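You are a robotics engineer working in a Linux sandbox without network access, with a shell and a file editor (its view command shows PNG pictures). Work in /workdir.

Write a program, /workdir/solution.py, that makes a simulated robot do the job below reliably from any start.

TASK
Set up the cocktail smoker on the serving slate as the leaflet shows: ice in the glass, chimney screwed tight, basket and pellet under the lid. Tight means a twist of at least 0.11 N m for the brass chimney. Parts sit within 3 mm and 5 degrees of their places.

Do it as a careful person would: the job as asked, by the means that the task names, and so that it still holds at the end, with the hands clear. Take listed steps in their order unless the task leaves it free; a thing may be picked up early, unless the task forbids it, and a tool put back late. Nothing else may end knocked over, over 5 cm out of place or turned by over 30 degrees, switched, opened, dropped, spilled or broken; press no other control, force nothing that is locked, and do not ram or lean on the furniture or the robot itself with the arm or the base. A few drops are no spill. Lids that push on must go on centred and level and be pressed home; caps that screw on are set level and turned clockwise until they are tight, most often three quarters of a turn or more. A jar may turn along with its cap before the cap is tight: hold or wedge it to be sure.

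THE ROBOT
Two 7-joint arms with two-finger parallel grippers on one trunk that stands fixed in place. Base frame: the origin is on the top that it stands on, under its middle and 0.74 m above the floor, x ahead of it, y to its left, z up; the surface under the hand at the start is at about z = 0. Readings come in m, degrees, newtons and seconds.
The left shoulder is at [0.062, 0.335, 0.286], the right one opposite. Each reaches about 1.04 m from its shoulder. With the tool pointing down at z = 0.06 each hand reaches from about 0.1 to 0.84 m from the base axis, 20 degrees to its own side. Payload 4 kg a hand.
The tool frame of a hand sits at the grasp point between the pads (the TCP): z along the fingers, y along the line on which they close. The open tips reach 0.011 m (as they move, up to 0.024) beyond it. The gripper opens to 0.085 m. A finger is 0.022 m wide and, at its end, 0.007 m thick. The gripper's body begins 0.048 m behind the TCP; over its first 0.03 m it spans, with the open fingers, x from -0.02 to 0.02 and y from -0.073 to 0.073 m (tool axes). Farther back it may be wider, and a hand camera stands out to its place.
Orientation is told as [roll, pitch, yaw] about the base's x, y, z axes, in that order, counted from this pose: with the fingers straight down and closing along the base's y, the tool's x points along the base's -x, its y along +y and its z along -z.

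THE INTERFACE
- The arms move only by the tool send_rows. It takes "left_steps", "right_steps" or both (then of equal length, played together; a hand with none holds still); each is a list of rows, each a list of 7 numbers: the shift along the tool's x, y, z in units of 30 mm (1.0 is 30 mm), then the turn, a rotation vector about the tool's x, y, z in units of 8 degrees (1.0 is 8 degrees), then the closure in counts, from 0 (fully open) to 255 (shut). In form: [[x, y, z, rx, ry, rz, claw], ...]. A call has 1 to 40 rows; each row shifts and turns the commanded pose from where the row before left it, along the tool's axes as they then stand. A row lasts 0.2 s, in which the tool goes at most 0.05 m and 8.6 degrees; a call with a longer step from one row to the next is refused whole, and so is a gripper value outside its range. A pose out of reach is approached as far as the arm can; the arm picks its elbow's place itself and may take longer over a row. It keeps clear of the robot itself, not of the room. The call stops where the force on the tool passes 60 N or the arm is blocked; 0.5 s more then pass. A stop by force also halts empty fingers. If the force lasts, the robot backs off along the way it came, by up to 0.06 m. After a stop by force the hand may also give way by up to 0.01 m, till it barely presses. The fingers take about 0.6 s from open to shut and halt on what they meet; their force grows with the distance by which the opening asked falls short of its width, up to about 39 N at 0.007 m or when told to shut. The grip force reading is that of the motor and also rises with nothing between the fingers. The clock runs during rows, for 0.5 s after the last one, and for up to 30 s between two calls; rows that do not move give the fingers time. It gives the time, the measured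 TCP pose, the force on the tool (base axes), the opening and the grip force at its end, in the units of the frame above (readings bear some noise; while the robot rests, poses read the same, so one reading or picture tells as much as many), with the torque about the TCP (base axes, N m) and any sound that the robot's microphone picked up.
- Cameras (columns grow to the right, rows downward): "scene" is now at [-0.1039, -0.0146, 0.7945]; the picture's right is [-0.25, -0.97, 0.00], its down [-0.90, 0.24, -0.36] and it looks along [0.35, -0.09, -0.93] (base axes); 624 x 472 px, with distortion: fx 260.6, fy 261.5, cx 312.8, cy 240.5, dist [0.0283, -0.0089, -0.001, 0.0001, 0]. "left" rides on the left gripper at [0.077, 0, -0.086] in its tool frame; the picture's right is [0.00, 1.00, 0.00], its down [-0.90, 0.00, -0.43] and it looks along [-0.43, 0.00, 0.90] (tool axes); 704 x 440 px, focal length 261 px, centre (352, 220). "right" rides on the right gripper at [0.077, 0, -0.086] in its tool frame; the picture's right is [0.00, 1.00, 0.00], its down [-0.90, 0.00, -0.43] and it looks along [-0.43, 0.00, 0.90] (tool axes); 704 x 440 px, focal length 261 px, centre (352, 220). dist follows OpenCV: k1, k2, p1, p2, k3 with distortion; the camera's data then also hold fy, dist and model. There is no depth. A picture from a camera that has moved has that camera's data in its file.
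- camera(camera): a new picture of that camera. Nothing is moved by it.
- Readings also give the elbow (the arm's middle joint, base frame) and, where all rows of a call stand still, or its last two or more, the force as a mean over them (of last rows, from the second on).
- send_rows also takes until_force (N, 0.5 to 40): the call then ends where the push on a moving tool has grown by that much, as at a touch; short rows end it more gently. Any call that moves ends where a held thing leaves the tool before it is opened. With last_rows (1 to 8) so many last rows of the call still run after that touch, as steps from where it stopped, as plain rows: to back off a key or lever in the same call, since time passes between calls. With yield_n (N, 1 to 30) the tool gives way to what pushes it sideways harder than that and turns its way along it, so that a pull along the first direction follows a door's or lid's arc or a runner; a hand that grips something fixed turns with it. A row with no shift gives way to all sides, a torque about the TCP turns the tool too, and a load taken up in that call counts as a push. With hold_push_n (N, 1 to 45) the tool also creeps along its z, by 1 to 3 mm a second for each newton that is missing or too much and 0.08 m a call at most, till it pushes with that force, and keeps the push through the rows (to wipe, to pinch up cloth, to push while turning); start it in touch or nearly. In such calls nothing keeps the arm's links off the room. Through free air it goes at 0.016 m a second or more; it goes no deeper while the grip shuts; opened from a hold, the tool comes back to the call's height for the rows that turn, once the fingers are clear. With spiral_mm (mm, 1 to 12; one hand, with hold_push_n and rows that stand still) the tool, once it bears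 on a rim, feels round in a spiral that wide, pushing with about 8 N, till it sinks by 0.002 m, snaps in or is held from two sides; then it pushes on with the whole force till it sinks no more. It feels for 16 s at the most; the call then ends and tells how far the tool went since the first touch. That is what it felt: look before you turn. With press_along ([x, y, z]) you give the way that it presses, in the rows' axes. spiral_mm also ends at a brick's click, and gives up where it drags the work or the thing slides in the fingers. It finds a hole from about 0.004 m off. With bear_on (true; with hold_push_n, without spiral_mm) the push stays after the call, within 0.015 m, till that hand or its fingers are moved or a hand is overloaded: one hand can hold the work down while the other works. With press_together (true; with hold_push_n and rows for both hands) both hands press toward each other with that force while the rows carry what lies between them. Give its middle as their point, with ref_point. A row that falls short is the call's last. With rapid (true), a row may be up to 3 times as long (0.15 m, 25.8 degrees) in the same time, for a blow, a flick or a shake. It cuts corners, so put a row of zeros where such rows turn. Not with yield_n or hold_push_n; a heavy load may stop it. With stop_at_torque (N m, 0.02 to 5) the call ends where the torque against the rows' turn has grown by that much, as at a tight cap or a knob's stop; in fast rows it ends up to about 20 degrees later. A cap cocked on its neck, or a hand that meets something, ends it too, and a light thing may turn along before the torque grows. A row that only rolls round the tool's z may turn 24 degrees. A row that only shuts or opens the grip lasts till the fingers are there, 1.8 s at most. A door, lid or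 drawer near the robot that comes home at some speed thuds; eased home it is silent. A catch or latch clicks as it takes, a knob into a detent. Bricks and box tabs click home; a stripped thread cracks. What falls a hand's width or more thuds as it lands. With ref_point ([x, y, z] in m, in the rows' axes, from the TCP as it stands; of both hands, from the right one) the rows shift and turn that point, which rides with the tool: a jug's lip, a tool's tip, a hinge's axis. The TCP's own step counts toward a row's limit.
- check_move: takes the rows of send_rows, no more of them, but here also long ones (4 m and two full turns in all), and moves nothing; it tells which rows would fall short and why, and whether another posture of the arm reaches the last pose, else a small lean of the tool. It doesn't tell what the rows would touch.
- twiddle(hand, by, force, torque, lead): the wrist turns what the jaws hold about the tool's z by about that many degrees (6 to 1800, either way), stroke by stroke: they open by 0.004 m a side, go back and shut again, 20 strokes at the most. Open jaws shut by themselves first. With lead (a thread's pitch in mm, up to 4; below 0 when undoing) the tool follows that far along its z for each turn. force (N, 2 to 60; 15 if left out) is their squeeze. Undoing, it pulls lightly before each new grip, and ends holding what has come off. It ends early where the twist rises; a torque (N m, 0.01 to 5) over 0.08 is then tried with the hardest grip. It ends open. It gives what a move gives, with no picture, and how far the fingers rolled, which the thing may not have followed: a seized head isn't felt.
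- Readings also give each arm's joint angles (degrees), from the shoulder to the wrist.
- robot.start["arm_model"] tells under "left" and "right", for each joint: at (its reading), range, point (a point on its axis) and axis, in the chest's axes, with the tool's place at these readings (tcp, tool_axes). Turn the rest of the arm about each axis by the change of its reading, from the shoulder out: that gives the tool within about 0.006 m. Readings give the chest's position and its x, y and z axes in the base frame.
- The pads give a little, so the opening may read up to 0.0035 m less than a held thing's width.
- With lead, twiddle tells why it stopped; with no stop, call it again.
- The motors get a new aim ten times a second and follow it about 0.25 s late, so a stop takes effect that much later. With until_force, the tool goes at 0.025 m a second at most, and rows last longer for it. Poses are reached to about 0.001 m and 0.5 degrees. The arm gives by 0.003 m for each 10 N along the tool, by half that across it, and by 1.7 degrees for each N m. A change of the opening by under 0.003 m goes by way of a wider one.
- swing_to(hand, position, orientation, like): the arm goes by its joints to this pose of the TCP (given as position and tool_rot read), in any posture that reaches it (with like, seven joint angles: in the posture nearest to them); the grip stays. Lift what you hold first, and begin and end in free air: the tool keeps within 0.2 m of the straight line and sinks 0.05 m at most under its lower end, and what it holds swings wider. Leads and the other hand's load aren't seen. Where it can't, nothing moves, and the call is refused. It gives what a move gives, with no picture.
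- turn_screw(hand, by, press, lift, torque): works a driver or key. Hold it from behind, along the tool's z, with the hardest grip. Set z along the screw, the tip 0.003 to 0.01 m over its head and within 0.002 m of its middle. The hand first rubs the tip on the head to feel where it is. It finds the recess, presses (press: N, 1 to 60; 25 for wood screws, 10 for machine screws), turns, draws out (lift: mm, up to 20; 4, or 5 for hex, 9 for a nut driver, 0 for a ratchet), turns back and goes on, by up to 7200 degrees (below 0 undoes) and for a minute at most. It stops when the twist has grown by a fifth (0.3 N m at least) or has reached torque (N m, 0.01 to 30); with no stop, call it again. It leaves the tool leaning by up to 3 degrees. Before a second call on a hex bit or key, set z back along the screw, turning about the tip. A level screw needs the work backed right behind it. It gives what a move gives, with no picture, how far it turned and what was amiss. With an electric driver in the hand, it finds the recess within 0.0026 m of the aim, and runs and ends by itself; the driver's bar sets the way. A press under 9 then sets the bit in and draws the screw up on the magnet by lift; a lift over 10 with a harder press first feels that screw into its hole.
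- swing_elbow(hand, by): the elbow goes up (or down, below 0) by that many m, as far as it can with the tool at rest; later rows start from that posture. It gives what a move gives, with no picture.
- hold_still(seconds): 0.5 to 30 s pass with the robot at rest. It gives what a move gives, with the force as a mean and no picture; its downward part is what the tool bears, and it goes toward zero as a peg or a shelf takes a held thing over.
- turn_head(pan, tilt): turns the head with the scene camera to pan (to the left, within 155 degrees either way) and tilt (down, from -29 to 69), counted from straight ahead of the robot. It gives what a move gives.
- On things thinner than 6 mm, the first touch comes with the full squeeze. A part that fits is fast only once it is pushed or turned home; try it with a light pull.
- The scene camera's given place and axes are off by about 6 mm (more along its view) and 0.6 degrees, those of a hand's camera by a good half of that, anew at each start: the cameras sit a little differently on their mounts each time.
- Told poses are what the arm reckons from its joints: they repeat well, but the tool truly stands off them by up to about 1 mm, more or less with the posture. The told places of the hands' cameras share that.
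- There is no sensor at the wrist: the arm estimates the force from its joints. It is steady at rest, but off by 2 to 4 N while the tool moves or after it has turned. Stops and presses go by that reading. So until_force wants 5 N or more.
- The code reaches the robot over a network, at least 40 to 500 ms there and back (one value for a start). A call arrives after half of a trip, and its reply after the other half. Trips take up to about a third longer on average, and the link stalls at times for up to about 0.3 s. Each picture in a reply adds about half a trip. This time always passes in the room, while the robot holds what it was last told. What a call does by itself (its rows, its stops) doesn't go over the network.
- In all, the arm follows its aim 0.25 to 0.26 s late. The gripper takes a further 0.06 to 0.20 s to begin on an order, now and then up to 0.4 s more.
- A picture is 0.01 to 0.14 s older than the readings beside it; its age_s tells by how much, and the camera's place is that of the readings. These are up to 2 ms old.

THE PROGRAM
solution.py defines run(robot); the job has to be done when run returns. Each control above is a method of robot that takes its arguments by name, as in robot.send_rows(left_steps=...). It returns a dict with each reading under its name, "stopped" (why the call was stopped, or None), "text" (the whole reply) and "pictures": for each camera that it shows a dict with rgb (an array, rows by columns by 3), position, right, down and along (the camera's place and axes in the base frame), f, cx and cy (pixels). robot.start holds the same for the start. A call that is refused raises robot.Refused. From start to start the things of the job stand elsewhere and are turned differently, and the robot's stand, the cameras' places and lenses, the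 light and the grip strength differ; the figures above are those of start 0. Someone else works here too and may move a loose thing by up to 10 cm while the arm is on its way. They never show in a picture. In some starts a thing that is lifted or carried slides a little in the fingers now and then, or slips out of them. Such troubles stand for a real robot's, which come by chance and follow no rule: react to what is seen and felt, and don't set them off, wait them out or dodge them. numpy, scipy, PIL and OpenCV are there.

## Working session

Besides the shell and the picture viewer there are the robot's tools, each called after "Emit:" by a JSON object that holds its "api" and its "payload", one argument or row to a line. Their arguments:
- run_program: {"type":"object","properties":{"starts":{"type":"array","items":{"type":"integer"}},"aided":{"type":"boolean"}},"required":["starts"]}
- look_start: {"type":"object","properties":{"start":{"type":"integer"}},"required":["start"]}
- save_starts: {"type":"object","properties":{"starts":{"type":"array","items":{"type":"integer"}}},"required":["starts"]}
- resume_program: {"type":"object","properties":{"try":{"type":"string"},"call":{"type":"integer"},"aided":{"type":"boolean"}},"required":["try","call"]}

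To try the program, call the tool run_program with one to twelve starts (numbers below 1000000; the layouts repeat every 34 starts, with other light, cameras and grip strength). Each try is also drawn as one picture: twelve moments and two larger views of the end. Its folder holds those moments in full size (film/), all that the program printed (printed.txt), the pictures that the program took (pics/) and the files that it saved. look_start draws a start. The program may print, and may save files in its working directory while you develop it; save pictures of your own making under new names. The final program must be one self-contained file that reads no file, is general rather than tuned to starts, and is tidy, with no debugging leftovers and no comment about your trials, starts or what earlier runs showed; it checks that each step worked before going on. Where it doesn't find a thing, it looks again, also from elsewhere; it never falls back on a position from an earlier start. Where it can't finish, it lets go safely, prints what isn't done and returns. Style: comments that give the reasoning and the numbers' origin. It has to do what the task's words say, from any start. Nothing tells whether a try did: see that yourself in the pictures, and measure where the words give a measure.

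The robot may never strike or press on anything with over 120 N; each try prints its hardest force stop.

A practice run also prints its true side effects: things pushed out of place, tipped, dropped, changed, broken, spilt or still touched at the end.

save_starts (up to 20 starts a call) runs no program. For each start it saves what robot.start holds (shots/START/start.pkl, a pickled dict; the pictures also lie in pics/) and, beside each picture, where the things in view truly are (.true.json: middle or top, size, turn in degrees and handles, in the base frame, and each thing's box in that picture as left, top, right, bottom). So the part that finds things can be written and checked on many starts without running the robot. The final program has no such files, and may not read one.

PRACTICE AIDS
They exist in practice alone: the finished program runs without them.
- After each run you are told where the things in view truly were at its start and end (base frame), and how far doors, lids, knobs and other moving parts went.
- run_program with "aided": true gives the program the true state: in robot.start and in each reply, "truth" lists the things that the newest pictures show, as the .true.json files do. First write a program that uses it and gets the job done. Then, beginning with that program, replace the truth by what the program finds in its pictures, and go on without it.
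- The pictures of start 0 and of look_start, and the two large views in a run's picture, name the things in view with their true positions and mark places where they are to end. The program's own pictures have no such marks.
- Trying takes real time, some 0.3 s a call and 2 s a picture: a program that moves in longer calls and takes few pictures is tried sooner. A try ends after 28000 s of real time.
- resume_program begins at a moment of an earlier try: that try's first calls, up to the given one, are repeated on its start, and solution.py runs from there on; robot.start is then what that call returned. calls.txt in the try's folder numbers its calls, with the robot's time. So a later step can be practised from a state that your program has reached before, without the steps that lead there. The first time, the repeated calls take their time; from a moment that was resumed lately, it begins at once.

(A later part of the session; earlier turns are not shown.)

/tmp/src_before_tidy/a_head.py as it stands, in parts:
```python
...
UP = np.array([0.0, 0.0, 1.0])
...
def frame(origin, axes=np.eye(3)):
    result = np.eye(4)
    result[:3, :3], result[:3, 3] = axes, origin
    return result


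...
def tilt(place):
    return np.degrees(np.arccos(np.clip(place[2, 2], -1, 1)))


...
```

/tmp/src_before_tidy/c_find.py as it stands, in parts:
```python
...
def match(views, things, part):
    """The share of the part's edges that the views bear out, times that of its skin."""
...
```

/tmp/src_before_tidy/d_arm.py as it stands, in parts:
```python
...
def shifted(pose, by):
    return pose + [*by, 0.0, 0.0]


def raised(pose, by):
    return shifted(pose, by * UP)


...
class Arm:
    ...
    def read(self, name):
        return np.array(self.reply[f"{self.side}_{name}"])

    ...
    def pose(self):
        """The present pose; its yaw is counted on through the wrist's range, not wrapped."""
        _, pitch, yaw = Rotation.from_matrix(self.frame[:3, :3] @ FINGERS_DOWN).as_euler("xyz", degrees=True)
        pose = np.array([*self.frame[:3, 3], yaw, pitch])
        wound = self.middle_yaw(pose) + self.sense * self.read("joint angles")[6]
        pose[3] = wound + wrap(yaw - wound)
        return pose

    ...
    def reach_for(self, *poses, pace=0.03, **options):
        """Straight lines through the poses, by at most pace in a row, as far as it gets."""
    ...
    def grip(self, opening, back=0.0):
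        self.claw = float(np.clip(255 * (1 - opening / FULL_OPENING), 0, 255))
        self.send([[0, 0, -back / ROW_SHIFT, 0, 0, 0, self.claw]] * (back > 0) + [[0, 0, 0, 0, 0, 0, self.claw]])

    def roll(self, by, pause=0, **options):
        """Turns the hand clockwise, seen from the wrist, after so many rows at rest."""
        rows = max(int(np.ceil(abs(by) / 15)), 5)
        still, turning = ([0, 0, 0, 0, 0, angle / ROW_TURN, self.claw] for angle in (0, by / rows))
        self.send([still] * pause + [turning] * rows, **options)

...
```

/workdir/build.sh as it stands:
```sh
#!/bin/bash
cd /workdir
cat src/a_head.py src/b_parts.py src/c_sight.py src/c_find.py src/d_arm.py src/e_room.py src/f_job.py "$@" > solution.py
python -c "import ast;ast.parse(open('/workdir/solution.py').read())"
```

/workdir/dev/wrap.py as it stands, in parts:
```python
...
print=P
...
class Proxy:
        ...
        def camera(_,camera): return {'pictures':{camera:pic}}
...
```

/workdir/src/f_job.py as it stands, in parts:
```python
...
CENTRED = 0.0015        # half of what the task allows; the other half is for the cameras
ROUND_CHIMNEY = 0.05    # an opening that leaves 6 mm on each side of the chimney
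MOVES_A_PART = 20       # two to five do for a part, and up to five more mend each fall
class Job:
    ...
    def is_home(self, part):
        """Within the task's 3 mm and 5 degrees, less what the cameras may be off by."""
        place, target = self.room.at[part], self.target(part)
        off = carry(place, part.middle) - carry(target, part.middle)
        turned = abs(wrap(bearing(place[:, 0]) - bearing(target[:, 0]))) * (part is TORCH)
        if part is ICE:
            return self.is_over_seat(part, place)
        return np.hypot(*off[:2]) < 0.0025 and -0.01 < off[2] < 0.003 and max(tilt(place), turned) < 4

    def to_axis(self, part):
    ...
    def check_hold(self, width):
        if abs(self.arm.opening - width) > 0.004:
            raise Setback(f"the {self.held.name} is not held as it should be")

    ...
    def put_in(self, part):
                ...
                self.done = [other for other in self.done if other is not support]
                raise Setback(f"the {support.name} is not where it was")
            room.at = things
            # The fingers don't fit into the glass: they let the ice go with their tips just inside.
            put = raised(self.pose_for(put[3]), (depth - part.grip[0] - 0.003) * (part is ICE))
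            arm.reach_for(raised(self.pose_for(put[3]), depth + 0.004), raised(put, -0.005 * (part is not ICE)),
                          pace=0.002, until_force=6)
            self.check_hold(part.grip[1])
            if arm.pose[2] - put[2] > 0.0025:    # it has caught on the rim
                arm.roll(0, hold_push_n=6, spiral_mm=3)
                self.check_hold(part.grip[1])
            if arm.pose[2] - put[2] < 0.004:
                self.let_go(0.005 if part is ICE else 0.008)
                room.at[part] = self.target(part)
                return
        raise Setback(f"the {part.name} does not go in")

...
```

```bash
cd /workdir; cat runs/044_start10022/pics/602_right.json | tr -d '\n ' | cut -c1-600; echo; python - <<'EOF'
import cv2, numpy as np
ims=[cv2.imread(f'runs/044_start10022/pics/{n}_right.png') for n in (577,580,584,587,597,602)]
cv2.imwrite('/tmp/m.png',np.vstack([np.hstack(ims[i:i+2]) for i in (0,2,4)]))
EOF
for d in runs/044*; do echo -n "$d: "; awk '{t=$2; if ($4=="send_rows" && t-p>14) printf "%s(%.0f) ", $1, t-p; p=t}' $d/calls.txt; echo; done
```

```text
{"position":[0.3442,-0.1475,0.2897],"right":[-0.4996,-0.8663,-0.0],"down":[-0.7797,0.4497,0.4357],"along":[-0.3773,0.2176,-0.9002],"f":260.8,"cx":352.0,"cy":220.0,"age_s":0.044}

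runs/044_start10001: 
runs/044_start10004: 176(17) 
runs/044_start10007: 275(16) 
runs/044_start10010: 
runs/044_start10013: 230(15) 
runs/044_start10016: 455(15) 
runs/044_start10019: 
runs/044_start10022: 199(17) 539(17) 
runs/044_start10025: 
runs/044_start10028: 
```

View /tmp/m.png

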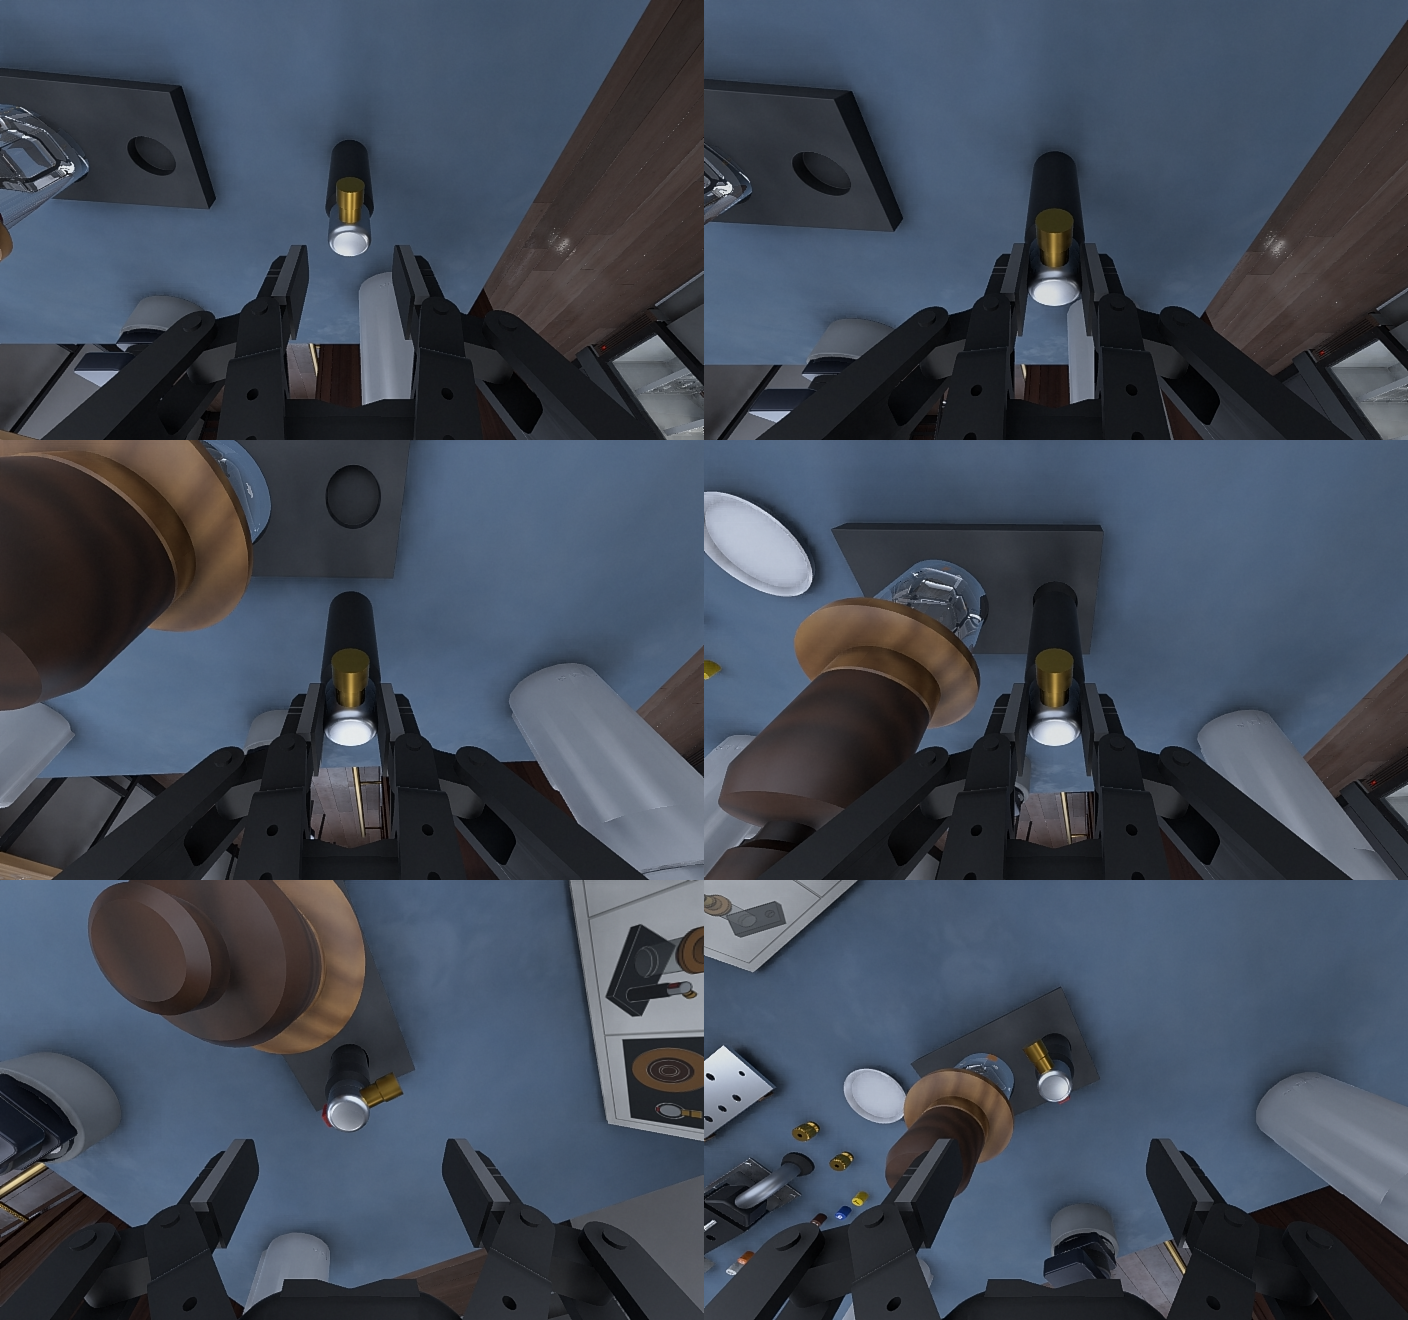

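```bash
cd /workdir; cp solution.py dev/final_v1.py; cat > solution.py <<'EOF'
def run(robot):
    s = robot.start
    print(s.get("stopped"))
    print({k: s[k] for k in s if k.startswith("right_") and k[6:] in ("position", "force", "tool_rot", "grip_width", "moment")})
    print([t for t in s.get("truth", []) if "torch" in str(t)][:1])
    r = robot.send_rows(right_steps=[[0, 0, 0, 0, 0, 0, 255]] * 5, hold_push_n=6, spiral_mm=3)
    print(r["text"][:900])
    r = robot.camera(camera="right")
    print([t for t in r.get("truth", []) if "torch" in str(t)][:1])
EOF
cat dev/wrap.py | head -80
```

```text
# ---- dev harness
import pickle,time as _t
LOG=[]; SNAP={}; RESUME=None; TR={}; OUT=[' ']; QUIET=True
_print=print
def P(*a): OUT.append(' '.join(str(x) for x in a))
print=P
def mm(v): return '['+' '.join('%.1f'%(1000*x) for x in v)+']'
class Proxy:
    def __init__(s,r): s.r=r; s.start=r.start; s.Refused=r.Refused; s.n=0; s.take(r.start)
    def take(s,rep):
        for t in rep.get('truth',[]): TR[t['name']]=t
    def __getattr__(s,k):
        def f(**kw):
            s.n+=1
            rep=getattr(s.r,k)(**kw); s.take(rep)
            if k!='camera':
                ex=[l[:100] for l in rep['text'].split('\n') if l and not l.startswith(('left_','right_','chest','head','time_s','truth','stops so far')) and 'joints allow' not in l and 'by as much as was asked' not in l]
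                if k=='check_move':
                    ex=[l[l.index('(row'):][:45] for l in rep['text'].split('\n') if 'fall short' in l][:1]
                    if ex and 'check_move' in OUT[-1]: OUT[-1]+='+'; ex=[]
                if k=='swing_to' or 'hold_push_n' in kw: ex=[l for l in ex if 'ound' in l]
                if ex: P('   #%d'%s.n,k,ex)
            return rep
        return f
def tpl(p):
    t=TR.get(p.name)
    if not t: return None
    c=np.array(t['centre']); a=np.radians(t['yaw'])
    if p is TORCH: c[:2]-=.0088*np.array([np.cos(a),np.sin(a)])
    return standing(c[0],c[1],t['foot_top_z'][0],t['yaw'])
def terr(p,place):
    t=tpl(p)
    if t is None: return ''
    if TR[p.name]['tilt']>20:
        q=carry(place,p.points); return 'miderr'+mm((carry(place,p.middle)-TR[p.name]['centre']))+' ttilt %s'%TR[p.name]['tilt']
    return 'err'+mm((place-t)[:3,3])+(' y%.1f'%wrap(bearing(place[:,0])-bearing(t[:,0]),p.period) if p.period else '')+' ttilt %s'%TR[p.name]['tilt']
def trel(p):
    t=tpl(p); s=tpl(STEPS[p])
    if t is None: return ''
    return 'true rel'+mm((t[:3,3]-carry(s,[RECESSES.get(p,0),0,0]))[:2])+' z%.1f'%(1000*(t[2,3]-p.seat))
_look=Arm.look
def look(s):
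    pic=s.robot.camera(camera=s.side)["pictures"][s.side]
    class R:
        def camera(_,camera): return {'pictures':{camera:pic}}
    r=s.robot; s.robot=R(); v=_look(s); s.robot=r
    d=dict(pic); d['png']=cv2.imencode('.png',d.pop('rgb'))[1]
    import inspect
    d.update(tag='/'.join(f.function for f in inspect.stack(0)[1:5] if f.function not in('look','f','w')),cam=s.side,truth=dict(TR),read={k:x for k,x in s.reply.items() if k.startswith(s.side+'_') or k=='time_s'},mount=s.mount.copy(),
      at={p.name:x for p,x in J.room.at.items()},done=[p.name for p in J.done],held=J.held and J.held.name,hold=J.hold,n=r.n,part=J.part)
    v.i=len(LOG); LOG.append(d); return v
Arm.look=look
_bf=best_fit
def best_fit(views,things,part,guesses,*a):
    q,pl=_bf(views,things,part,guesses,*a)
    if len(views)==2: P('  seen',part.name,views[0].arm.side[0],'v%d'%views[0].i,len(guesses),'q%.2f'%q,mm(pl[:3,3]),'tilt %.1f'%tilt(pl),terr(part,pl))
    if len(views)==1:
        c=step_between(guesses[0],pl)
        if np.linalg.norm(c[:3])>.001 or np.linalg.norm(c[3:6 if part.period else 5])>.03 or q<.3: P('  SLID v%d q%.2f'%(views[0].i,q),mm(c[:3]),np.degrees(c[3:]).round(1),terr(part,pl))
    return q,pl
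_match=match
def match(views,things,part):
    q=_match(views,things,part)
    import sys
    fn=sys._getframe(1).f_code.co_name
    if fn in('take','put_in'): P('  '+fn,part.name,'v%d q%.2f'%(views[-1].i,q),'moved',mm((things[part]-J.room.at[part])[:3,3]),terr(part,things[part]))
    return q
_find=Sweep.find
def find(s,part,things,fallen,refuted):
    q,pl=_find(s,part,things,fallen,refuted)
    if J.calibrated and (fallen or q<.36): P('  chart',part.name,'q%.2f'%q,pl is not None and mm(pl[:3,3])+' tilt %.0f '%tilt(pl)+terr(part,pl))
    return q,pl
Sweep.find=find
_Job=Job
class Job(_Job):
    def __init__(s,r):
        global J; J=s; s.part=None; _Job.__init__(s,r); s.r=r
    def advance(s,part):
        s.part=part.name
```

Emit:
{"api": "resume_program", "payload": {
  "try": "044_start10022",
  "call": 538,
  "aided": true
}}

```text
start 10022: the program ran to its end; ended at 1008 s after 2 calls; force stops 0; side effects: sm torch is still touched; picture: runs/045_start10022/film.png
truly, at the start (base frame, m): serving slate middle [0.281, -0.051, 0.009], turned -95.0 degrees; rocks glass middle [0.14, 0.107, 0.042], turned -91.0 degrees; ice block middle [0.244, 0.148, 0.018], turned 57.0 degrees; rim seal middle [0.248, -0.372, 0.006], turned 110.0 degrees; smoke top middle [0.425, 0.045, 0.018], turned -90.0 degrees; mesh basket middle [0.142, -0.046, 0.012], turned 63.0 degrees; wood pellet middle [0.139, 0.021, 0.016], turned -55.0 degrees; snuffer lid middle [0.398, -0.161, 0.035], turned -117.0 degrees; bar torch middle [0.278, -0.27, 0.054], turned 0.0 degrees; brass chimney middle [0.103, -0.183, 0.014], turned -115.0 degrees; smoker leaflet middle [0.58, -0.103, 0.133], turned -90.0 degrees; thumb nut middle [0.34, 0.215, 0.01], turned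 -90.0 degrees; ice dish middle [0.33, 0.105, 0.005], turned -90.0 degrees; button plate middle [0.425, 0.28, 0.014], turned -90.0 degrees; plate rest middle [0.425, 0.28, 0.006], turned -90.0 degrees; thumb nut middle [0.285, 0.215, 0.01], turned -90.0 degrees
truly, at the end (base frame, m): serving slate middle [0.281, -0.051, 0.009], turned -95.0 degrees; rocks glass middle [0.285, -0.023, 0.05], turned -111.0 degrees; smoke top middle [0.284, -0.023, 0.106], turned -57.0 degrees; snuffer lid middle [0.283, -0.023, 0.159], turned -107.0 degrees; bar torch middle [0.282, -0.108, 0.063], turned -1.0 degrees; ice dish middle [0.33, 0.105, 0.005], turned -90.0 degrees; smoker leaflet middle [0.58, -0.103, 0.133], turned -90.0 degrees; thumb nut middle [0.285, 0.215, 0.01], turned -90.0 degrees; thumb nut middle [0.34, 0.215, 0.01], turned -90.0 degrees; yellow button middle [0.223, 0.253, 0.007], turned -90.0 degrees; valve holder middle [0.32, 0.645, 0.009], turned -90.0 degrees; blue button middle [0.215, 0.299, 0.007], turned -90.0 degrees; button plate middle [0.425, 0.28, 0.014], turned -90.0 degrees; plate rest middle [0.425, 0.28, 0.006], turned -90.0 degrees
stopped in row 13 (right hand): the force on the tool changed by as much as was asked; the commanded pose now lies on the row's line, as far along as the tool got
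{'right_position': [0.2817, -0.1083, 0.1203], 'right_tool_rot': [0.1, -13.7, 175.4], 'right_force': [-0.2, -0.4, 0.4], 'right_moment': [0.07, -0.1, -0.09], 'right_grip_width': 0.026}
[{'name': 'bar torch', 'centre': [0.284, -0.109, 0.063], 'size': [0.05, 0.033, 0.108], 'yaw': -4.0, 'tilt': 1, 'foot_top_z': [0.008, 0.117]}]
time_s: 1007.5
left_position: [0.2203, 0.8799, 0.3503]
left_tool_rot: [0.1, 0.0, -104.9]
left_force: [0.3, 0.3, 0.6]
left_mean force: [0.23, -0.41, -0.2]
left_moment: [0.05, 0.07, 0.13]
left_grip_width: 0.0852
left_grasp_force: 0.1
left_joint angles: [-73.3, 38.4, 1.6, 43.6, -1.2, 98.1, -0.6]
left_elbow: [0.13, 0.5818, 0.6159]
right_position: [0.2803, -0.1082, 0.1196]
right_tool_rot: [0.2, -13.5, 175.1]
right_force: [1.4, -1.7, 5.1]
right_mean force: [0.01, -0.58, 4.41]
right_moment: [-0.15, -0.03, -0.06]
right_grip_width: 0.026
right_grasp_force: 22.5
right_joint angles: [19.7, 26.3, -22.2, 117.6, 0.3, 47.6, -45.7]
right_elbow: [0.235, -0.2739, 0.6638]
right joints allow a turn about the tool's z of: [210.0, -300.0]
the right tool went since the first touch: [-0.0014, 0.0003, -0.0008]
chest position: [-0.0001, 0.0001, 0.2858]
chest axes: [[1.0, 0.0, 0.0001], [0.0, 1.0, 0.0], [-0.0001, 0
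[{'name': 'bar torch', 'centre': [0.282, -0.108, 0.063], 'size': [0.05, 0.033, 0.108], 'yaw': -1.0, 'tilt': 2, 'foot_top_z': [0.008, 0.118]}]
```

```bash
cd /workdir; cp dev/final_v1.py solution.py; sed -n 80,140p dev/wrap.py; cat runs/043_start6807/out.txt | cut -c1-170 | head -90
```

```text
        s.part=part.name
        cl=dict(zip(s.room.clutter.__code__.co_freevars,[c.cell_contents for c in s.room.clutter.__closure__]))
        SNAP[s.r.n]=dict(part=part.name,arms=[(a.mount,a.bias.copy(),a.looks,a.parked,a.claw) for a in s.arms],arm=s.arms.index(s.arm),at={p.name:x for p,x in s.room.at.items()},done=[p.name for p in s.done],field=cl['field'],tight=s.tight,tried=[p.name for p in KIT if s.tried[p]])
        _Job.advance(s,part)
        if part in s.done: P('DONE',part.name,'off',mm((s.room.at[part]-s.target(part))[:3,3]),trel(part),'axis',mm(-s.to_axis(part)[:2]),mm((tpl(part)[:3,3]-carry(tpl(SLATE),[GLASS_RECESS,0,0]))[:2]) if TR else '','t',s.arm.reply['time_s'],'#%d'%s.r.n)
    def survey(s):
        global RESUME
        if not RESUME: return _Job.survey(s)
        RESUME=None
    def recover(s):
        if not RESUME: return _Job.recover(s)
        d=pickle.load(open('/workdir/runs/%s/snap.pkl'%RESUME[0],'rb'))[RESUME[1]]; N={p.name:p for p in KIT}
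        for a,x in zip(s.arms,d['arms']): a.mount,a.bias,a.looks,a.parked,a.claw=x; a.note(a.reply)
        s.arm=s.arms[d['arm']]; s.room.at={N[k]:x for k,x in d['at'].items()}; s.done=[N[k] for k in d['done']]; s.tight=d['tight']; s.calibrated=True; s.surveys=1
        for k in d['tried']: s.tried[N[k]].append((None,0))
        field=d['field']
        def distance(points):
            cells=(points-[-.1,-.6,0])/.004; w=np.clip(cells,0,np.array(field.shape)-1)
            return .004*(ndimage.map_coordinates(field,w.T,order=1)+np.linalg.norm(cells-w,axis=1))
        s.room.clutter=distance
    def choose(s,part,planner,**k):
        pick,put=_Job.choose(s,part,planner,**k); P('  plan',s.arm.side,pick[3:].round(),put[3:].round(),'cost %.1f'%s.room.stance_cost(s.arm,pick,part.grip[1]+SPARE,(part,))); return pick,put
    def check_hold(s,w):
        import sys
        f=sys._getframe(1)
        if f.f_code.co_name=='put_in': P('  down',mm((s.arm.pose-f.f_locals['put'])[:3]),'F',s.arm.read('force'),trel(s.held))
        try: _Job.check_hold(s,w)
        except Setback: P('  opening',s.arm.opening,mm(s.arm.pose[:3])); raise
    def grip_chimney(s,p): _Job.grip_chimney(s,p); s.g=s.arm.read('grasp_force')
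    def open_up(s):
        import sys
        f=sys._getframe(1)
        if f.f_code.co_name=='screw': P('  twists',np.round(np.array(f.f_locals['gripping'])-np.mean(f.f_locals['free']),2),'g',s.g)
        _Job.open_up(s)
_run=run
def run(robot):
    t0=_t.process_time()
    try: _run(Proxy(robot))
    finally:
        pickle.dump(LOG,open('log.pkl','wb')); pickle.dump(SNAP,open('snap.pkl','wb'))
        P('cpu %.0f'%(_t.process_time()-t0),'pics',len(LOG))
        open('out.txt','w').write('\n'.join(OUT)+'\n')
        _print('\n'.join([o[:70] for o in OUT if not o.startswith((' ','DONE'))][-7:]))
 
  seen rocks glass r v15 1 q0.53 [202.2 106.1 0.3] tilt 0.2 err[0.2 0.1 0.3] ttilt 0
  plan right [247.   0.] [229.   0.] cost 0.0
  take rocks glass v17 q0.52 moved [-0.1 0.2 0.4] err[0.1 0.3 0.7] ttilt 0
  put_in serving slate v20 q0.56 moved [-0.2 1.2 -0.4] err[-0.1 1.5 -0.5] y-0.0 ttilt 0
  down [0.2 0.3 0.8] F [ 0.4  1.6 -2.1] true rel[-0.0 1.1] z0.0
  seen rocks glass r v21 1 q0.64 [269.1 -32.7 8.9] tilt 0.2 err[0.1 1.3 0.9] ttilt 0
DONE rocks glass off [0.0 0.9 0.9] true rel[-0.0 1.1] z0.0 axis [0.0 0.9] [-0.0 1.1] t 222.8 #99
  seen ice block r v23 1 q0.47 [170.0 12.4 0.0] tilt 0.1 err[-0.0 1.4 0.0] y0.2 ttilt 0
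  plan right [263.  -5.] [274.  -5.] cost 0.7
  take ice block v25 q0.32 moved [-0.1 0.1 -0.1] err[-0.1 1.5 -0.1] y0.7 ttilt 0
  SLID v28 q0.48 [-0.0 -0.0 -2.1] [ 0.1 -0.1  1.3] err[0.3 0.7 -1.7] y1.4 ttilt 1
  put_in rocks glass v28 q0.57 moved [0.4 0.3 -0.1] err[0.4 1.6 0.8] ttilt 0
  down [-0.9 0.1 -0.2] F [-0.1  0.  -1.2] true rel[-1.0 0.0] z42.0
  seen ice block r v29 1 q0.47 [268.3 -32.8 22.0] tilt 0.0 err[0.3 1.2 0.0] y0.0 ttilt 0
DONE ice block off [-1.0 0.2 0.0] true rel[-1.0 0.0] z0.0 axis [-0.7 0.9] [-1.0 1.1] t 293.2 #144
  seen rim seal r v31 1 q0.68 [120.4 -172.1 0.0] tilt 0.0 err[0.4 0.9 0.0] ttilt 0
  plan left [15.  0.] [124.   0.] cost 0.2
  take rim seal v33 q0.67 moved [-0.2 -1.0 -0.0] err[0.2 -0.1 0.0] ttilt 0
  put_in rocks glass v36 q0.51 moved [-0.2 -1.8 -0.7] err[0.4 -0.3 0.1] ttilt 0
  down [0.6 -0.4 0.1] F [-1.8  0.7  0.1] true rel[0.0 0.0] z0.0
  seen rim seal l v37 1 q0.79 [269.6 -34.3 84.7] tilt 0.5 err[0.6 -0.3 -0.3] ttilt 0
DONE rim seal off [0.6 -0.2 -0.3] true rel[0.0 0.0] z0.0 axis [0.7 1.2] [-0.0 1.1] t 364.3 #188
  seen smoke top l v39 1 q0.60 [425.2 44.3 0.2] tilt 0.1 err[0.2 -0.7 0.2] ttilt 0
  plan left [25.  0.] [124.   0.] cost 0.4
  take smoke top v41 q0.60 moved [0.0 0.2 -0.5] err[0.2 -0.5 -0.4] ttilt 0
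  put_in rim seal v44 q0.70 moved [-0.1 -0.2 0.7] err[0.4 -0.5 0.4] ttilt 0
  down [0.4 -0.5 -0.3] F [0.6 1.4 0.9] true rel[0.0 -1.0] z0.0
  seen smoke top l v45 1 q0.64 [269.5 -35.2 87.7] tilt 0.3 err[0.5 -0.2 -0.3] ttilt 0
DONE smoke top off [0.1 -0.7 -0.3] true rel[0.0 -1.0] z0.0 axis [0.7 0.3] [-0.0 0.1] t 427.9 #230
  seen brass chimney l v47 1 q0.49 [171.1 199.9 0.0] tilt 0.1 err[0.1 -1.1 0.0] ttilt 0
  plan right [141.   0.] [229.   0.] cost 0.4
  take brass chimney v49 q0.36 moved [-0.2 1.8 -0.2] err[-0.1 0.7 -0.2] ttilt 0
   #257 send_rows ['stopped in row 9 (right hand): the held thing left the tool; the commanded pose is now the measured ']
brass chimney: stopped in row 9 (right hand): the held thing left the tool; the commanded pose is now the measured one; looking again
  chart brass chimney q0.44 [149.8 178.0 18.4] tilt 90 miderr[0.4 1.0 -0.5] ttilt 90
  seen brass chimney l v60 1 q0.38 [149.3 176.8 18.4] tilt 90.1 miderr[-0.2 0.3 -0.6] ttilt 90
  seen brass chimney l v60 51 q0.41 [149.3 177.2 17.3] tilt 89.4 miderr[-0.2 0.8 -1.5] ttilt 90
  plan right [370. -24.] [180.  65.] cost 2.3
  take brass chimney v62 q0.41 moved [1.9 1.0 0.4] miderr[1.6 1.7 -1.1] ttilt 90
  seen brass chimney r v64 1 q0.42 [249.6 120.0 -1.0] tilt 1.3 err[0.6 1.0 -1.0] ttilt 0
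  seen brass chimney r v64 51 q0.47 [249.4 120.0 -0.2] tilt 0.8 err[0.4 1.0 -0.2] ttilt 0
  plan right [203.   0.] [229.   0.] cost 0.1
  take brass chimney v66 q0.47 moved [-0.1 -0.0 0.0] err[0.4 1.0 -0.1] ttilt 0
  put_in smoke top v69 q0.68 moved [0.1 1.7 0.3] err[0.6 1.5 -0.0] ttilt 0
  down [-0.3 -0.2 0.2] F [ 0.8 -0.8  0.4] true rel[0.0 0.0] z5.0
  seen brass chimney r v70 1 q0.52 [269.9 -33.8 118.6] tilt 0.3 err[-0.1 1.2 -0.4] ttilt 0
  twists [0.37 0.22 0.36] g 22.8
  seen brass chimney r v72 1 q0.51 [269.0 -32.4 114.0] tilt 0.5 err[-0.0 0.6 -0.0] ttilt 0
DONE brass chimney off [-0.3 -0.4 -4.5] true rel[0.0 0.0] z0.0 axis [-0.2 1.0] [-0.0 1.1] t 808.8 #424
  seen mesh basket r v74 1 q0.62 [313.5 -338.5 0.0] tilt 0.2 err[0.5 0.5 0.0] ttilt 0
  plan left [106.   5.] [124.   5.] cost 0.3
  take mesh basket v76 q0.59 moved [-0.5 -1.5 0.1] err[-0.0 -1.0 0.1] ttilt 0
  put_in brass chimney v79 q0.51 moved [-0.0 -1.4 -0.2] err[-0.0 -0.8 -0.3] ttilt 0
  down [0.4 0.2 0.2] F [ 0.4 -0.1  1.2] true rel[0.0 -1.0] z0.0
  seen mesh basket l v80 1 q0.49 [269.2 -34.1 127.7] tilt 0.3 err[-0.8 -1.1 -0.3] ttilt 0
DONE mesh basket off [0.2 0.5 -0.3] true rel[1.0 0.0] z0.0 axis [0.1 1.3] [1.0 2.1] t 883.9 #470
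  seen wood pellet l v82 1 q0.63 [15.6 -151.7 -0.1] tilt 0.1 err[-0.4 -0.7 -0.1] ttilt 0
  plan left [22.  0.] [124.   0.] cost 0.2
  take wood pellet v84 q0.62 moved [-0.1 0.1 -0.4] err[-0.5 -0.6 -0.5] ttilt 0
  put_in mesh basket v87 q0.61 moved [0.3 -0.0 0.7] err[-0.5 -1.1 0.4] ttilt 0
  down [0.6 -0.3 -0.4] F [-0.9  1.6  0.5] true rel[0.0 0.0] z0.0
  seen wood pellet l v88 1 q0.62 [269.6 -34.3 130.1] tilt 0.1 err[-0.4 -0.3 -0.9] ttilt 0
DONE wood pellet off [0.1 0.5 -0.9] true rel[0.0 0.0] z0.0 axis [0.4 1.0] [1.0 1.1] t 953.2 #513
  seen snuffer lid l v90 1 q0.46 [413.2 -292.4 -0.0] tilt 0.1 err[0.2 -0.4 -0.0] ttilt 0
  plan right [183.   0.] [244.   0.] cost 0.0
  take snuffer lid v92 q0.50 moved [0.7 1.5 -0.2] err[0.9 1.1 -0.2] ttilt 0
  put_in smoke top v95 q0.74 moved [0.2 0.1 0.2] err[0.3 0.9 0.1] ttilt 0
  down [0.4 1.0 -0.1] F [-2.8  0.  -0.9] true rel[1.0 0.0] z0.0
  seen snuffer lid r v96 1 q0.50 [269.8 -32.6 123.3] tilt 0.1 err[-0.2 0.4 -0.7] ttilt 0
DONE snuffer lid off [0.6 0.0 -0.7] true rel[1.0 0.0] z0.0 axis [0.7 0.4] [1.0 2.1] t 1034.1 #560
  seen bar torch r v98 1 q0.52 [293.2 -219.9 0.0] tilt 0.2 err[0.3 0.4 0.0] y-1.2 ttilt 0
  plan right [249. -15.] [184. -15.] cost 0.8
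  take bar torch v100 q0.57 moved [-0.0 -0.0 -0.3] err[0.2 0.4 -0.3] y-0.4 ttilt 0
  SLID v102 q0.56 [0.0 0.0 1.5] [-0.1  0.6  0.1] err[0.6 1.0 1.9] y-0.8 ttilt 0
  put_in serving slate v103 q0.64 moved [0.0 -0.7 0.1] err[0.1 1.3 -0.4] y-0.0 ttilt 0
  down [0.5 0.6 1.5] F [-0.8  1.1  0.9] true rel[-0.8 1.2] z0.0
  seen bar torch r v104 1 q0.38 [274.4 -118.3 7.9] tilt 0.7 err[-0.8 2.4 -0.1] y0.0 ttilt 0
  seen bar torch r v104 43 q0.38 [274.4 -118.3 7.9] tilt 0.7 err[-0.8 2.4 -0.1] y0.0 ttilt 0
DONE bar torch off [-0.9 0.7 -0.1] true rel[0.2 0.2] z0.0 axis [4.9 -85.1] [6.2 -85.5] t 1091.4 #602
The smoker is set up.
cpu 87 pics 106
```

```bash
cd /workdir; for d in runs/03[5-9]* runs/04[0-4]*; do x=$(awk '{t=$2; if ($4=="send_rows" && t-p>16.3) printf "%s(%.1f) ", $1, t-p; p=t}' $d/calls.txt); [ -n "$x" ] && echo "$d: $x"; done; sed -n 165,182p runs/044_start10004/calls.txt | tr '\n' ';'; echo; sed -n 188,205p runs/044_start10022/calls.txt | tr '\n' ';'
```

```text
runs/035_start3419: 102(29.1) 173(27.1) 285(31.1) 
runs/035_start3420: 112(23.5) 214(23.5) 312(25.3) 
runs/037_start3425: 193(17.6) 
runs/037_start3426: 93(22.1) 
runs/037_start3427: 90(17.0) 
runs/037_start3428: 202(16.5) 
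runs/038_start3403: 298(19.2) 
runs/038_start3431: 180(17.4) 
runs/040_start3431: 320(16.8) 
runs/043_start6806: 378(18.1) 
runs/043_start6809: 539(24.4) 
runs/043_start6814: 541(18.2) 
runs/044_start10004: 176(17.2) 
runs/044_start10022: 199(17.0) 539(17.1) 
165 368.0 s send_rows;166 369.9 s send_rows;167 370.1 s camera;168 371.6 s send_rows;169 372.3 s check_move;170 375.8 s send_rows;171 376.1 s camera;172 376.7 s check_move;173 378.8 s send_rows;174 379.1 s camera;175 382.3 s send_rows;176 399.5 s send_rows;177 401.2 s send_rows;178 402.6 s send_rows;179 403.5 s send_rows;180 404.7 s send_rows;181 405.3 s check_move;182 407.7 s send_rows;
188 387.0 s send_rows;189 388.7 s send_rows;190 388.9 s camera;191 390.2 s send_rows;192 391.3 s check_move;193 397.2 s send_rows;194 397.3 s camera;195 397.8 s check_move;196 399.8 s send_rows;197 400.0 s camera;198 403.1 s send_rows;199 420.1 s send_rows;200 421.6 s send_rows;201 422.8 s send_rows;202 423.7 s send_rows;203 424.7 s send_rows;204 425.2 s check_move;205 427.5 s send_rows;
```

```bash
cd /workdir; python - <<'EOF'
import glob,re,numpy as np,collections
D=collections.defaultdict(list)
for f in sorted(glob.glob('runs/03[3-9]*/out.txt')+glob.glob('runs/04[0-3]*/out.txt')):
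    part=None; prev=''
    for l in open(f):
        m=re.match(r'  take (.*) v\d+',l)
        if m: part=m.group(1)
        m=re.match(r'  down \[(\S+) (\S+) (\S+)\].* z(\S+)',l)
        if m:
            D[part].append((float(m.group(3)),float(m.group(4)),f[5:-8]))
for p,v in D.items():
    z=np.array([x[0] for x in v]); print(p,len(z),np.percentile(z,[0,5,50,95,100]).round(1),[x for x in v if x[0]>2.0])
EOF
grep -B5 -A4 "down \[[^]]* [2-9]\.[0-9]\]" runs/038_start3431/out.txt runs/037_start3425/out.txt -h | cut -c1-150
```

```text
rocks glass 33 [0.3 0.5 1.  1.6 2.5] [(2.5, 0.0, '043_start6806')]
ice block 33 [-0.9 -0.8 -0.1  0.5  0.6] []
rim seal 46 [-1.3 -0.8  0.2  7.1  7.6] [(6.0, 4.0, '036_start3421'), (7.1, 4.0, '036_start3423'), (7.3, 5.0, '036_start3424'), (6.6, 7.0, '036_start3445'), (7.0, 7.0, '036_start3453'), (5.7, 6.0, '037_start3425'), (6.8, 7.0, '037_start3429'), (6.4, 6.0, '038_start3403'), (6.8, 6.0, '038_start3410'), (4.8, 1.0, '038_start3431'), (7.6, 4.0, '043_start6806'), (6.2, 4.0, '043_start6808')]
smoke top 34 [-1.1 -0.6 -0.1  0.5  1.3] []
brass chimney 34 [-1.  -0.4  0.2  0.7  1.3] []
mesh basket 35 [-0.2 -0.2  0.3  1.1 12.1] [(12.1, 12.0, '043_start6806')]
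wood pellet 34 [-1.1 -1.  -0.4  0.   0.1] []
snuffer lid 34 [-1.  -0.6  0.1  0.7  1.1] []
bar torch 40 [-2.1 -1.9  0.1  2.5  8.1] [(6.8, 9.0, '038_start3431'), (2.3, 0.0, '043_start6809'), (8.1, 8.0, '043_start6814')]
DONE ice block off [-1.5 -1.6 0.0] true rel[-1.0 -1.0] z0.0 axis [-0.1 -0.9] [-0.0 -1.1] t 330.2 #150
  seen rim seal r v33 1 q0.72 [102.7 -73.8 0.1] tilt 0.1 err[0.7 -0.8 0.1] ttilt 0
  plan left [135.  -5.] [116.  -5.] cost 0.3
  take rim seal v35 q0.65 moved [-0.9 -0.2 0.0] err[-0.2 -1.0 0.1] ttilt 0
  put_in rocks glass v38 q0.51 moved [-0.6 -0.4 0.4] err[0.1 -0.3 1.2] ttilt 0
  down [0.5 -1.0 4.8] F [-1.5  0.8  2.4] true rel[1.0 -1.0] z1.0
  down [-1.7 -0.0 -0.6] F [-2.8  2.5  8.2] true rel[0.0 0.0] z0.0
  seen rim seal l v39 1 q0.75 [358.7 -159.2 84.9] tilt 0.7 err[-0.3 -0.2 -0.1] ttilt 0
DONE rim seal off [0.3 -0.0 -0.1] true rel[0.0 0.0] z0.0 axis [-1.1 -0.1] [-1.0 -0.1] t 432.2 #195
  seen smoke top l v41 1 q0.56 [424.7 44.4 -0.1] tilt 0.2 err[-0.3 -0.6 -0.1] ttilt 0
--
  seen bar torch l v91 43 q0.36 [368.1 -75.2 8.7] tilt 2.3 err[3.3 -1.7 0.7] y0.9 ttilt 0
  plan left [178.  30.] [176.  30.] cost 2.8
  take bar torch v93 q0.31 moved [0.0 -0.1 -0.4] err[3.3 -1.8 0.3] y0.5 ttilt 0
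  SLID v95 q0.43 [-0.0 -0.0 -2.8] [-0.1 -0.3 -0. ] err[0.7 -1.6 -2.6] y-0.3 ttilt 2
  put_in serving slate v96 q0.51 moved [0.1 -0.2 -0.1] err[-0.0 -0.8 -0.4] y-0.0 ttilt 0
  down [-0.1 0.1 6.8] F [-1.3  1.   1. ] true rel[-1.3 1.5] z9.0
  down [13.2 2.4 -1.9] F [-0.4 -1.  -0.1] true rel[7.7 1.8] z-1.0
  seen bar torch l v97 1 q0.35 [367.0 -73.6 7.1] tilt 1.5 err[1.2 0.3 -0.9] y0.4 ttilt 0
  seen bar torch l v97 43 q0.35 [367.0 -73.6 7.1] tilt 1.5 err[1.2 0.3 -0.9] y0.4 ttilt 0
  plan right [181. -20.] [176. -20.] cost 2.4
--
DONE ice block off [0.0 -0.5 0.0] true rel[0.0 0.0] z0.0 axis [0.6 -0.3] [1.5 0.0] t 341.9 #162
  seen rim seal l v33 1 q0.68 [144.2 -119.3 0.1] tilt 0.0 err[0.2 -0.3 0.1] ttilt 0
  plan left [105.   0.] [132.   0.] cost 0.0
  take rim seal v35 q0.63 moved [-0.2 0.1 -0.4] err[0.1 -0.3 -0.3] ttilt 0
  put_in rocks glass v38 q0.68 moved [-0.0 0.0 -0.1] err[0.1 -0.7 0.5] ttilt 0
  down [-0.4 0.3 5.7] F [ 0.6  0.6 -0.9] true rel[-1.0 0.0] z6.0
  down [-1.4 0.2 -0.8] F [2.7 2.  5.8] true rel[-1.0 0.0] z0.0
  seen rim seal l v39 1 q0.79 [359.9 -68.6 84.6] tilt 0.2 err[-0.1 -0.6 -0.4] ttilt 0
DONE rim seal off [0.3 0.1 -0.4] true rel[0.0 0.0] z0.0 axis [-0.1 0.3] [0.5 0.0] t 427.2 #205
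  seen smoke top l v41 1 q0.63 [475.1 -6.3 0.4] tilt 0.0 err[0.1 -1.3 0.4] ttilt 0
```

```bash
cd /workdir; grep -h "seen bar torch" runs/03[6-8]*/out.txt runs/043*/out.txt | awk '$9+0>5' | grep -o " y[-0-9.]*" | tr -d ' y' | sort -n | tr '\n' ' '; cat > /tmp/t1.py <<'EOF'

def run(robot):
    arm = Arm(robot, "right"); arm.claw = 255.0
    def tr():
        r = robot.camera(camera="right")
        print(np.round(arm.pose, 4), arm.read("force"), [(t["centre"], t["yaw"], t["tilt"], t["foot_top_z"]) for t in r.get("truth", []) if t["name"] in ("bar torch", "serving slate")])
    top = arm.pose
    for off in ([0.003, 0, 0], [-0.003, 0, 0], [0, 0.003, 0]):
        arm.reach_for(shifted(top, off), pace=0.005)
        arm.reach_for(raised(shifted(top, off), -0.027), pace=0.002, until_force=6)
        tr()
        t0 = arm.reply["time_s"]
        arm.roll(0, hold_push_n=6, spiral_mm=3, press_along=(-arm.frame[2, :3]).tolist())
        print(arm.reply["time_s"] - t0, [l for l in arm.reply["text"].split("\n") if "first touch" in l])
        tr()
        arm.reach_for(raised(arm.pose, 0.02), pace=0.005)
EOF
./build.sh /tmp/t1.py
```

```text
1.0 
```

Emit:
{"api": "resume_program", "payload": {
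  "try": "044_start10022",
  "call": 537,
  "aided": true
}}

```text
start 10022: the program ran to its end; ended at 1044 s after 18 calls; force stops 0; side effects: sm torch is still touched; picture: runs/046_start10022/film.png
truly, at the start (base frame, m): serving slate middle [0.281, -0.051, 0.009], turned -95.0 degrees; rocks glass middle [0.14, 0.107, 0.042], turned -91.0 degrees; ice block middle [0.244, 0.148, 0.018], turned 57.0 degrees; rim seal middle [0.248, -0.372, 0.006], turned 110.0 degrees; smoke top middle [0.425, 0.045, 0.018], turned -90.0 degrees; mesh basket middle [0.142, -0.046, 0.012], turned 63.0 degrees; wood pellet middle [0.139, 0.021, 0.016], turned -55.0 degrees; snuffer lid middle [0.398, -0.161, 0.035], turned -117.0 degrees; bar torch middle [0.278, -0.27, 0.054], turned 0.0 degrees; brass chimney middle [0.103, -0.183, 0.014], turned -115.0 degrees; smoker leaflet middle [0.58, -0.103, 0.133], turned -90.0 degrees; thumb nut middle [0.34, 0.215, 0.01], turned -90.0 degrees; ice dish middle [0.33, 0.105, 0.005], turned -90.0 degrees; button plate middle [0.425, 0.28, 0.014], turned -90.0 degrees; plate rest middle [0.425, 0.28, 0.006], turned -90.0 degrees; thumb nut middle [0.285, 0.215, 0.01], turned -90.0 degrees
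truly, at the end (base frame, m): serving slate middle [0.281, -0.051, 0.009], turned -95.0 degrees; rocks glass middle [0.285, -0.023, 0.05], turned -111.0 degrees; smoke top middle [0.284, -0.023, 0.106], turned -57.0 degrees; snuffer lid middle [0.283, -0.023, 0.159], turned -107.0 degrees; bar torch middle [0.284, -0.107, 0.083], turned 5.0 degrees; ice dish middle [0.33, 0.105, 0.005], turned -90.0 degrees; smoker leaflet middle [0.58, -0.103, 0.133], turned -90.0 degrees; thumb nut middle [0.285, 0.215, 0.01], turned -90.0 degrees; thumb nut middle [0.34, 0.215, 0.01], turned -90.0 degrees; yellow button middle [0.223, 0.253, 0.007], turned -90.0 degrees; valve holder middle [0.32, 0.645, 0.009], turned -90.0 degrees; button plate middle [0.425, 0.28, 0.014], turned -90.0 degrees; blue button middle [0.215, 0.299, 0.007], turned -90.0 degrees; plate rest middle [0.425, 0.28, 0.006], turned -90.0 degrees
[ 2.842e-01 -1.086e-01  1.202e-01  1.755e+02 -1.390e+01] [-1.4 -0.2  0.7] [([0.281, -0.051, 0.009], -95.0, 0, [0.0, 0.018]), ([0.286, -0.109, 0.062], -4.0, 0, [0.008, 0.116])]
17.5 ['the right tool went since the first touch: [-0.002, -0.001, -0.001]']
[ 2.825e-01 -1.095e-01  1.191e-01  1.758e+02 -1.350e+01] [ 2.  -1.3  6.1] [([0.281, -0.051, 0.009], -95.0, 0, [0.0, 0.018]), ([0.284, -0.109, 0.062], 0.0, 1, [0.008, 0.117])]
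[ 2.787e-01 -1.086e-01  1.290e-01  1.753e+02 -1.420e+01] [ 0.9  1.4 -0.1] [([0.281, -0.051, 0.009], -95.0, 0, [0.0, 0.018]), ([0.28, -0.108, 0.072], 0.0, 1, [0.018, 0.127])]
17.300000000000068 ['the right tool went since the first touch: [-0.0001, -0.0009, -0.0008]']
[ 2.790e-01 -1.092e-01  1.282e-01  1.760e+02 -1.380e+01] [1.2 3.5 5.5] [([0.281, -0.051, 0.009], -95.0, 0, [0.0, 0.018]), ([0.28, -0.107, 0.072], 5.0, 1, [0.018, 0.126])]
[ 2.819e-01 -1.056e-01  1.282e-01  1.755e+02 -1.440e+01] [-2.  -1.2 -0.2] [([0.281, -0.051, 0.009], -95.0, 0, [0.0, 0.018]), ([0.283, -0.104, 0.072], 5.0, 1, [0.018, 0.126])]
5.7000000000000455 ['the right tool went since the first touch: [-0.0004, -0.0023, -0.0097]']
[ 2.818e-01 -1.079e-01  1.184e-01  1.755e+02 -1.400e+01] [0.6 0.  0. ] [([0.281, -0.051, 0.009], -95.0, 0, [0.0, 0.018]), ([0.284, -0.107, 0.062], 5.0, 1, [0.008, 0.117])]
```

```bash
cd /workdir; grep -h -B1 "DONE bar torch" runs/03[3-8]*/out.txt runs/043*/out.txt | grep -o " y[-0-9.]*" | tr -d ' y' | sort -n | tr '\n' ' '; python - <<'EOF'
def sub(path, a, b):
    s = open(path).read()
    assert s.count(a) == 1, (path, a, s.count(a))
    open(path, 'w').write(s.replace(a, b))
p='src/f_job.py'
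sub(p, """            if arm.pose[2] - put[2] > 0.0025:    # it has caught on the rim
                arm.roll(0, hold_push_n=6, spiral_mm=3)
                self.check_hold(part.grip[1])
            if arm.pose[2] - put[2] < 0.004:
""", """            if arm.pose[2] - put[2] > CAUGHT:
                # Pressing straight down, so that a leaning hand does not shove the part aside.
                arm.roll(0, hold_push_n=6, spiral_mm=3, press_along=(-UP @ arm.frame[:3, :3]).tolist())
                self.check_hold(part.grip[1])
            if arm.pose[2] - put[2] <= CAUGHT:
""")
sub(p, """ROUND_CHIMNEY = 0.05 """, """CAUGHT = 0.004          # a rim holds a part 5.5 mm or more over its seat; its height is known to 3
ROUND_CHIMNEY = 0.05 """)
sub(p, """-0.01 < off[2] < 0.003 and max(tilt(place), turned) < 4
""", """-0.01 < off[2] < 0.003 and tilt(place) < 4 and turned < 3
""")
EOF
./build.sh; awk 'length>120' solution.py; diff dev/final_v1.py solution.py
```

```text
-3.3 -2.5 -2.2 -2.1 -1.8 -1.8 -1.8 -1.7 -1.6 -1.6 -1.6 -1.6 -1.5 -1.3 -1.3 -1.3 -1.2 -0.8 -0.8 -0.8 -0.1 0.0 0.0 0.2 0.2 0.3 0.5 0.5 0.6 0.8 1.1 1.5 3.1 1032a1033
> CAUGHT = 0.004          # a rim holds a part 5.5 mm or more over its seat; its height is known to 3
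1230c1231
<         return np.hypot(*off[:2]) < 0.0025 and -0.01 < off[2] < 0.003 and max(tilt(place), turned) < 4
---
>         return np.hypot(*off[:2]) < 0.0025 and -0.01 < off[2] < 0.003 and tilt(place) < 4 and turned < 3
1358,1359c1359,1361
<             if arm.pose[2] - put[2] > 0.0025:    # it has caught on the rim
<                 arm.roll(0, hold_push_n=6, spiral_mm=3)
---
>             if arm.pose[2] - put[2] > CAUGHT:
>                 # Pressing straight down, so that a leaning hand does not shove the part aside.
>                 arm.roll(0, hold_push_n=6, spiral_mm=3, press_along=(-UP @ arm.frame[:3, :3]).tolist())
1361c1363
<             if arm.pose[2] - put[2] < 0.004:
---
>             if arm.pose[2] - put[2] <= CAUGHT:
```

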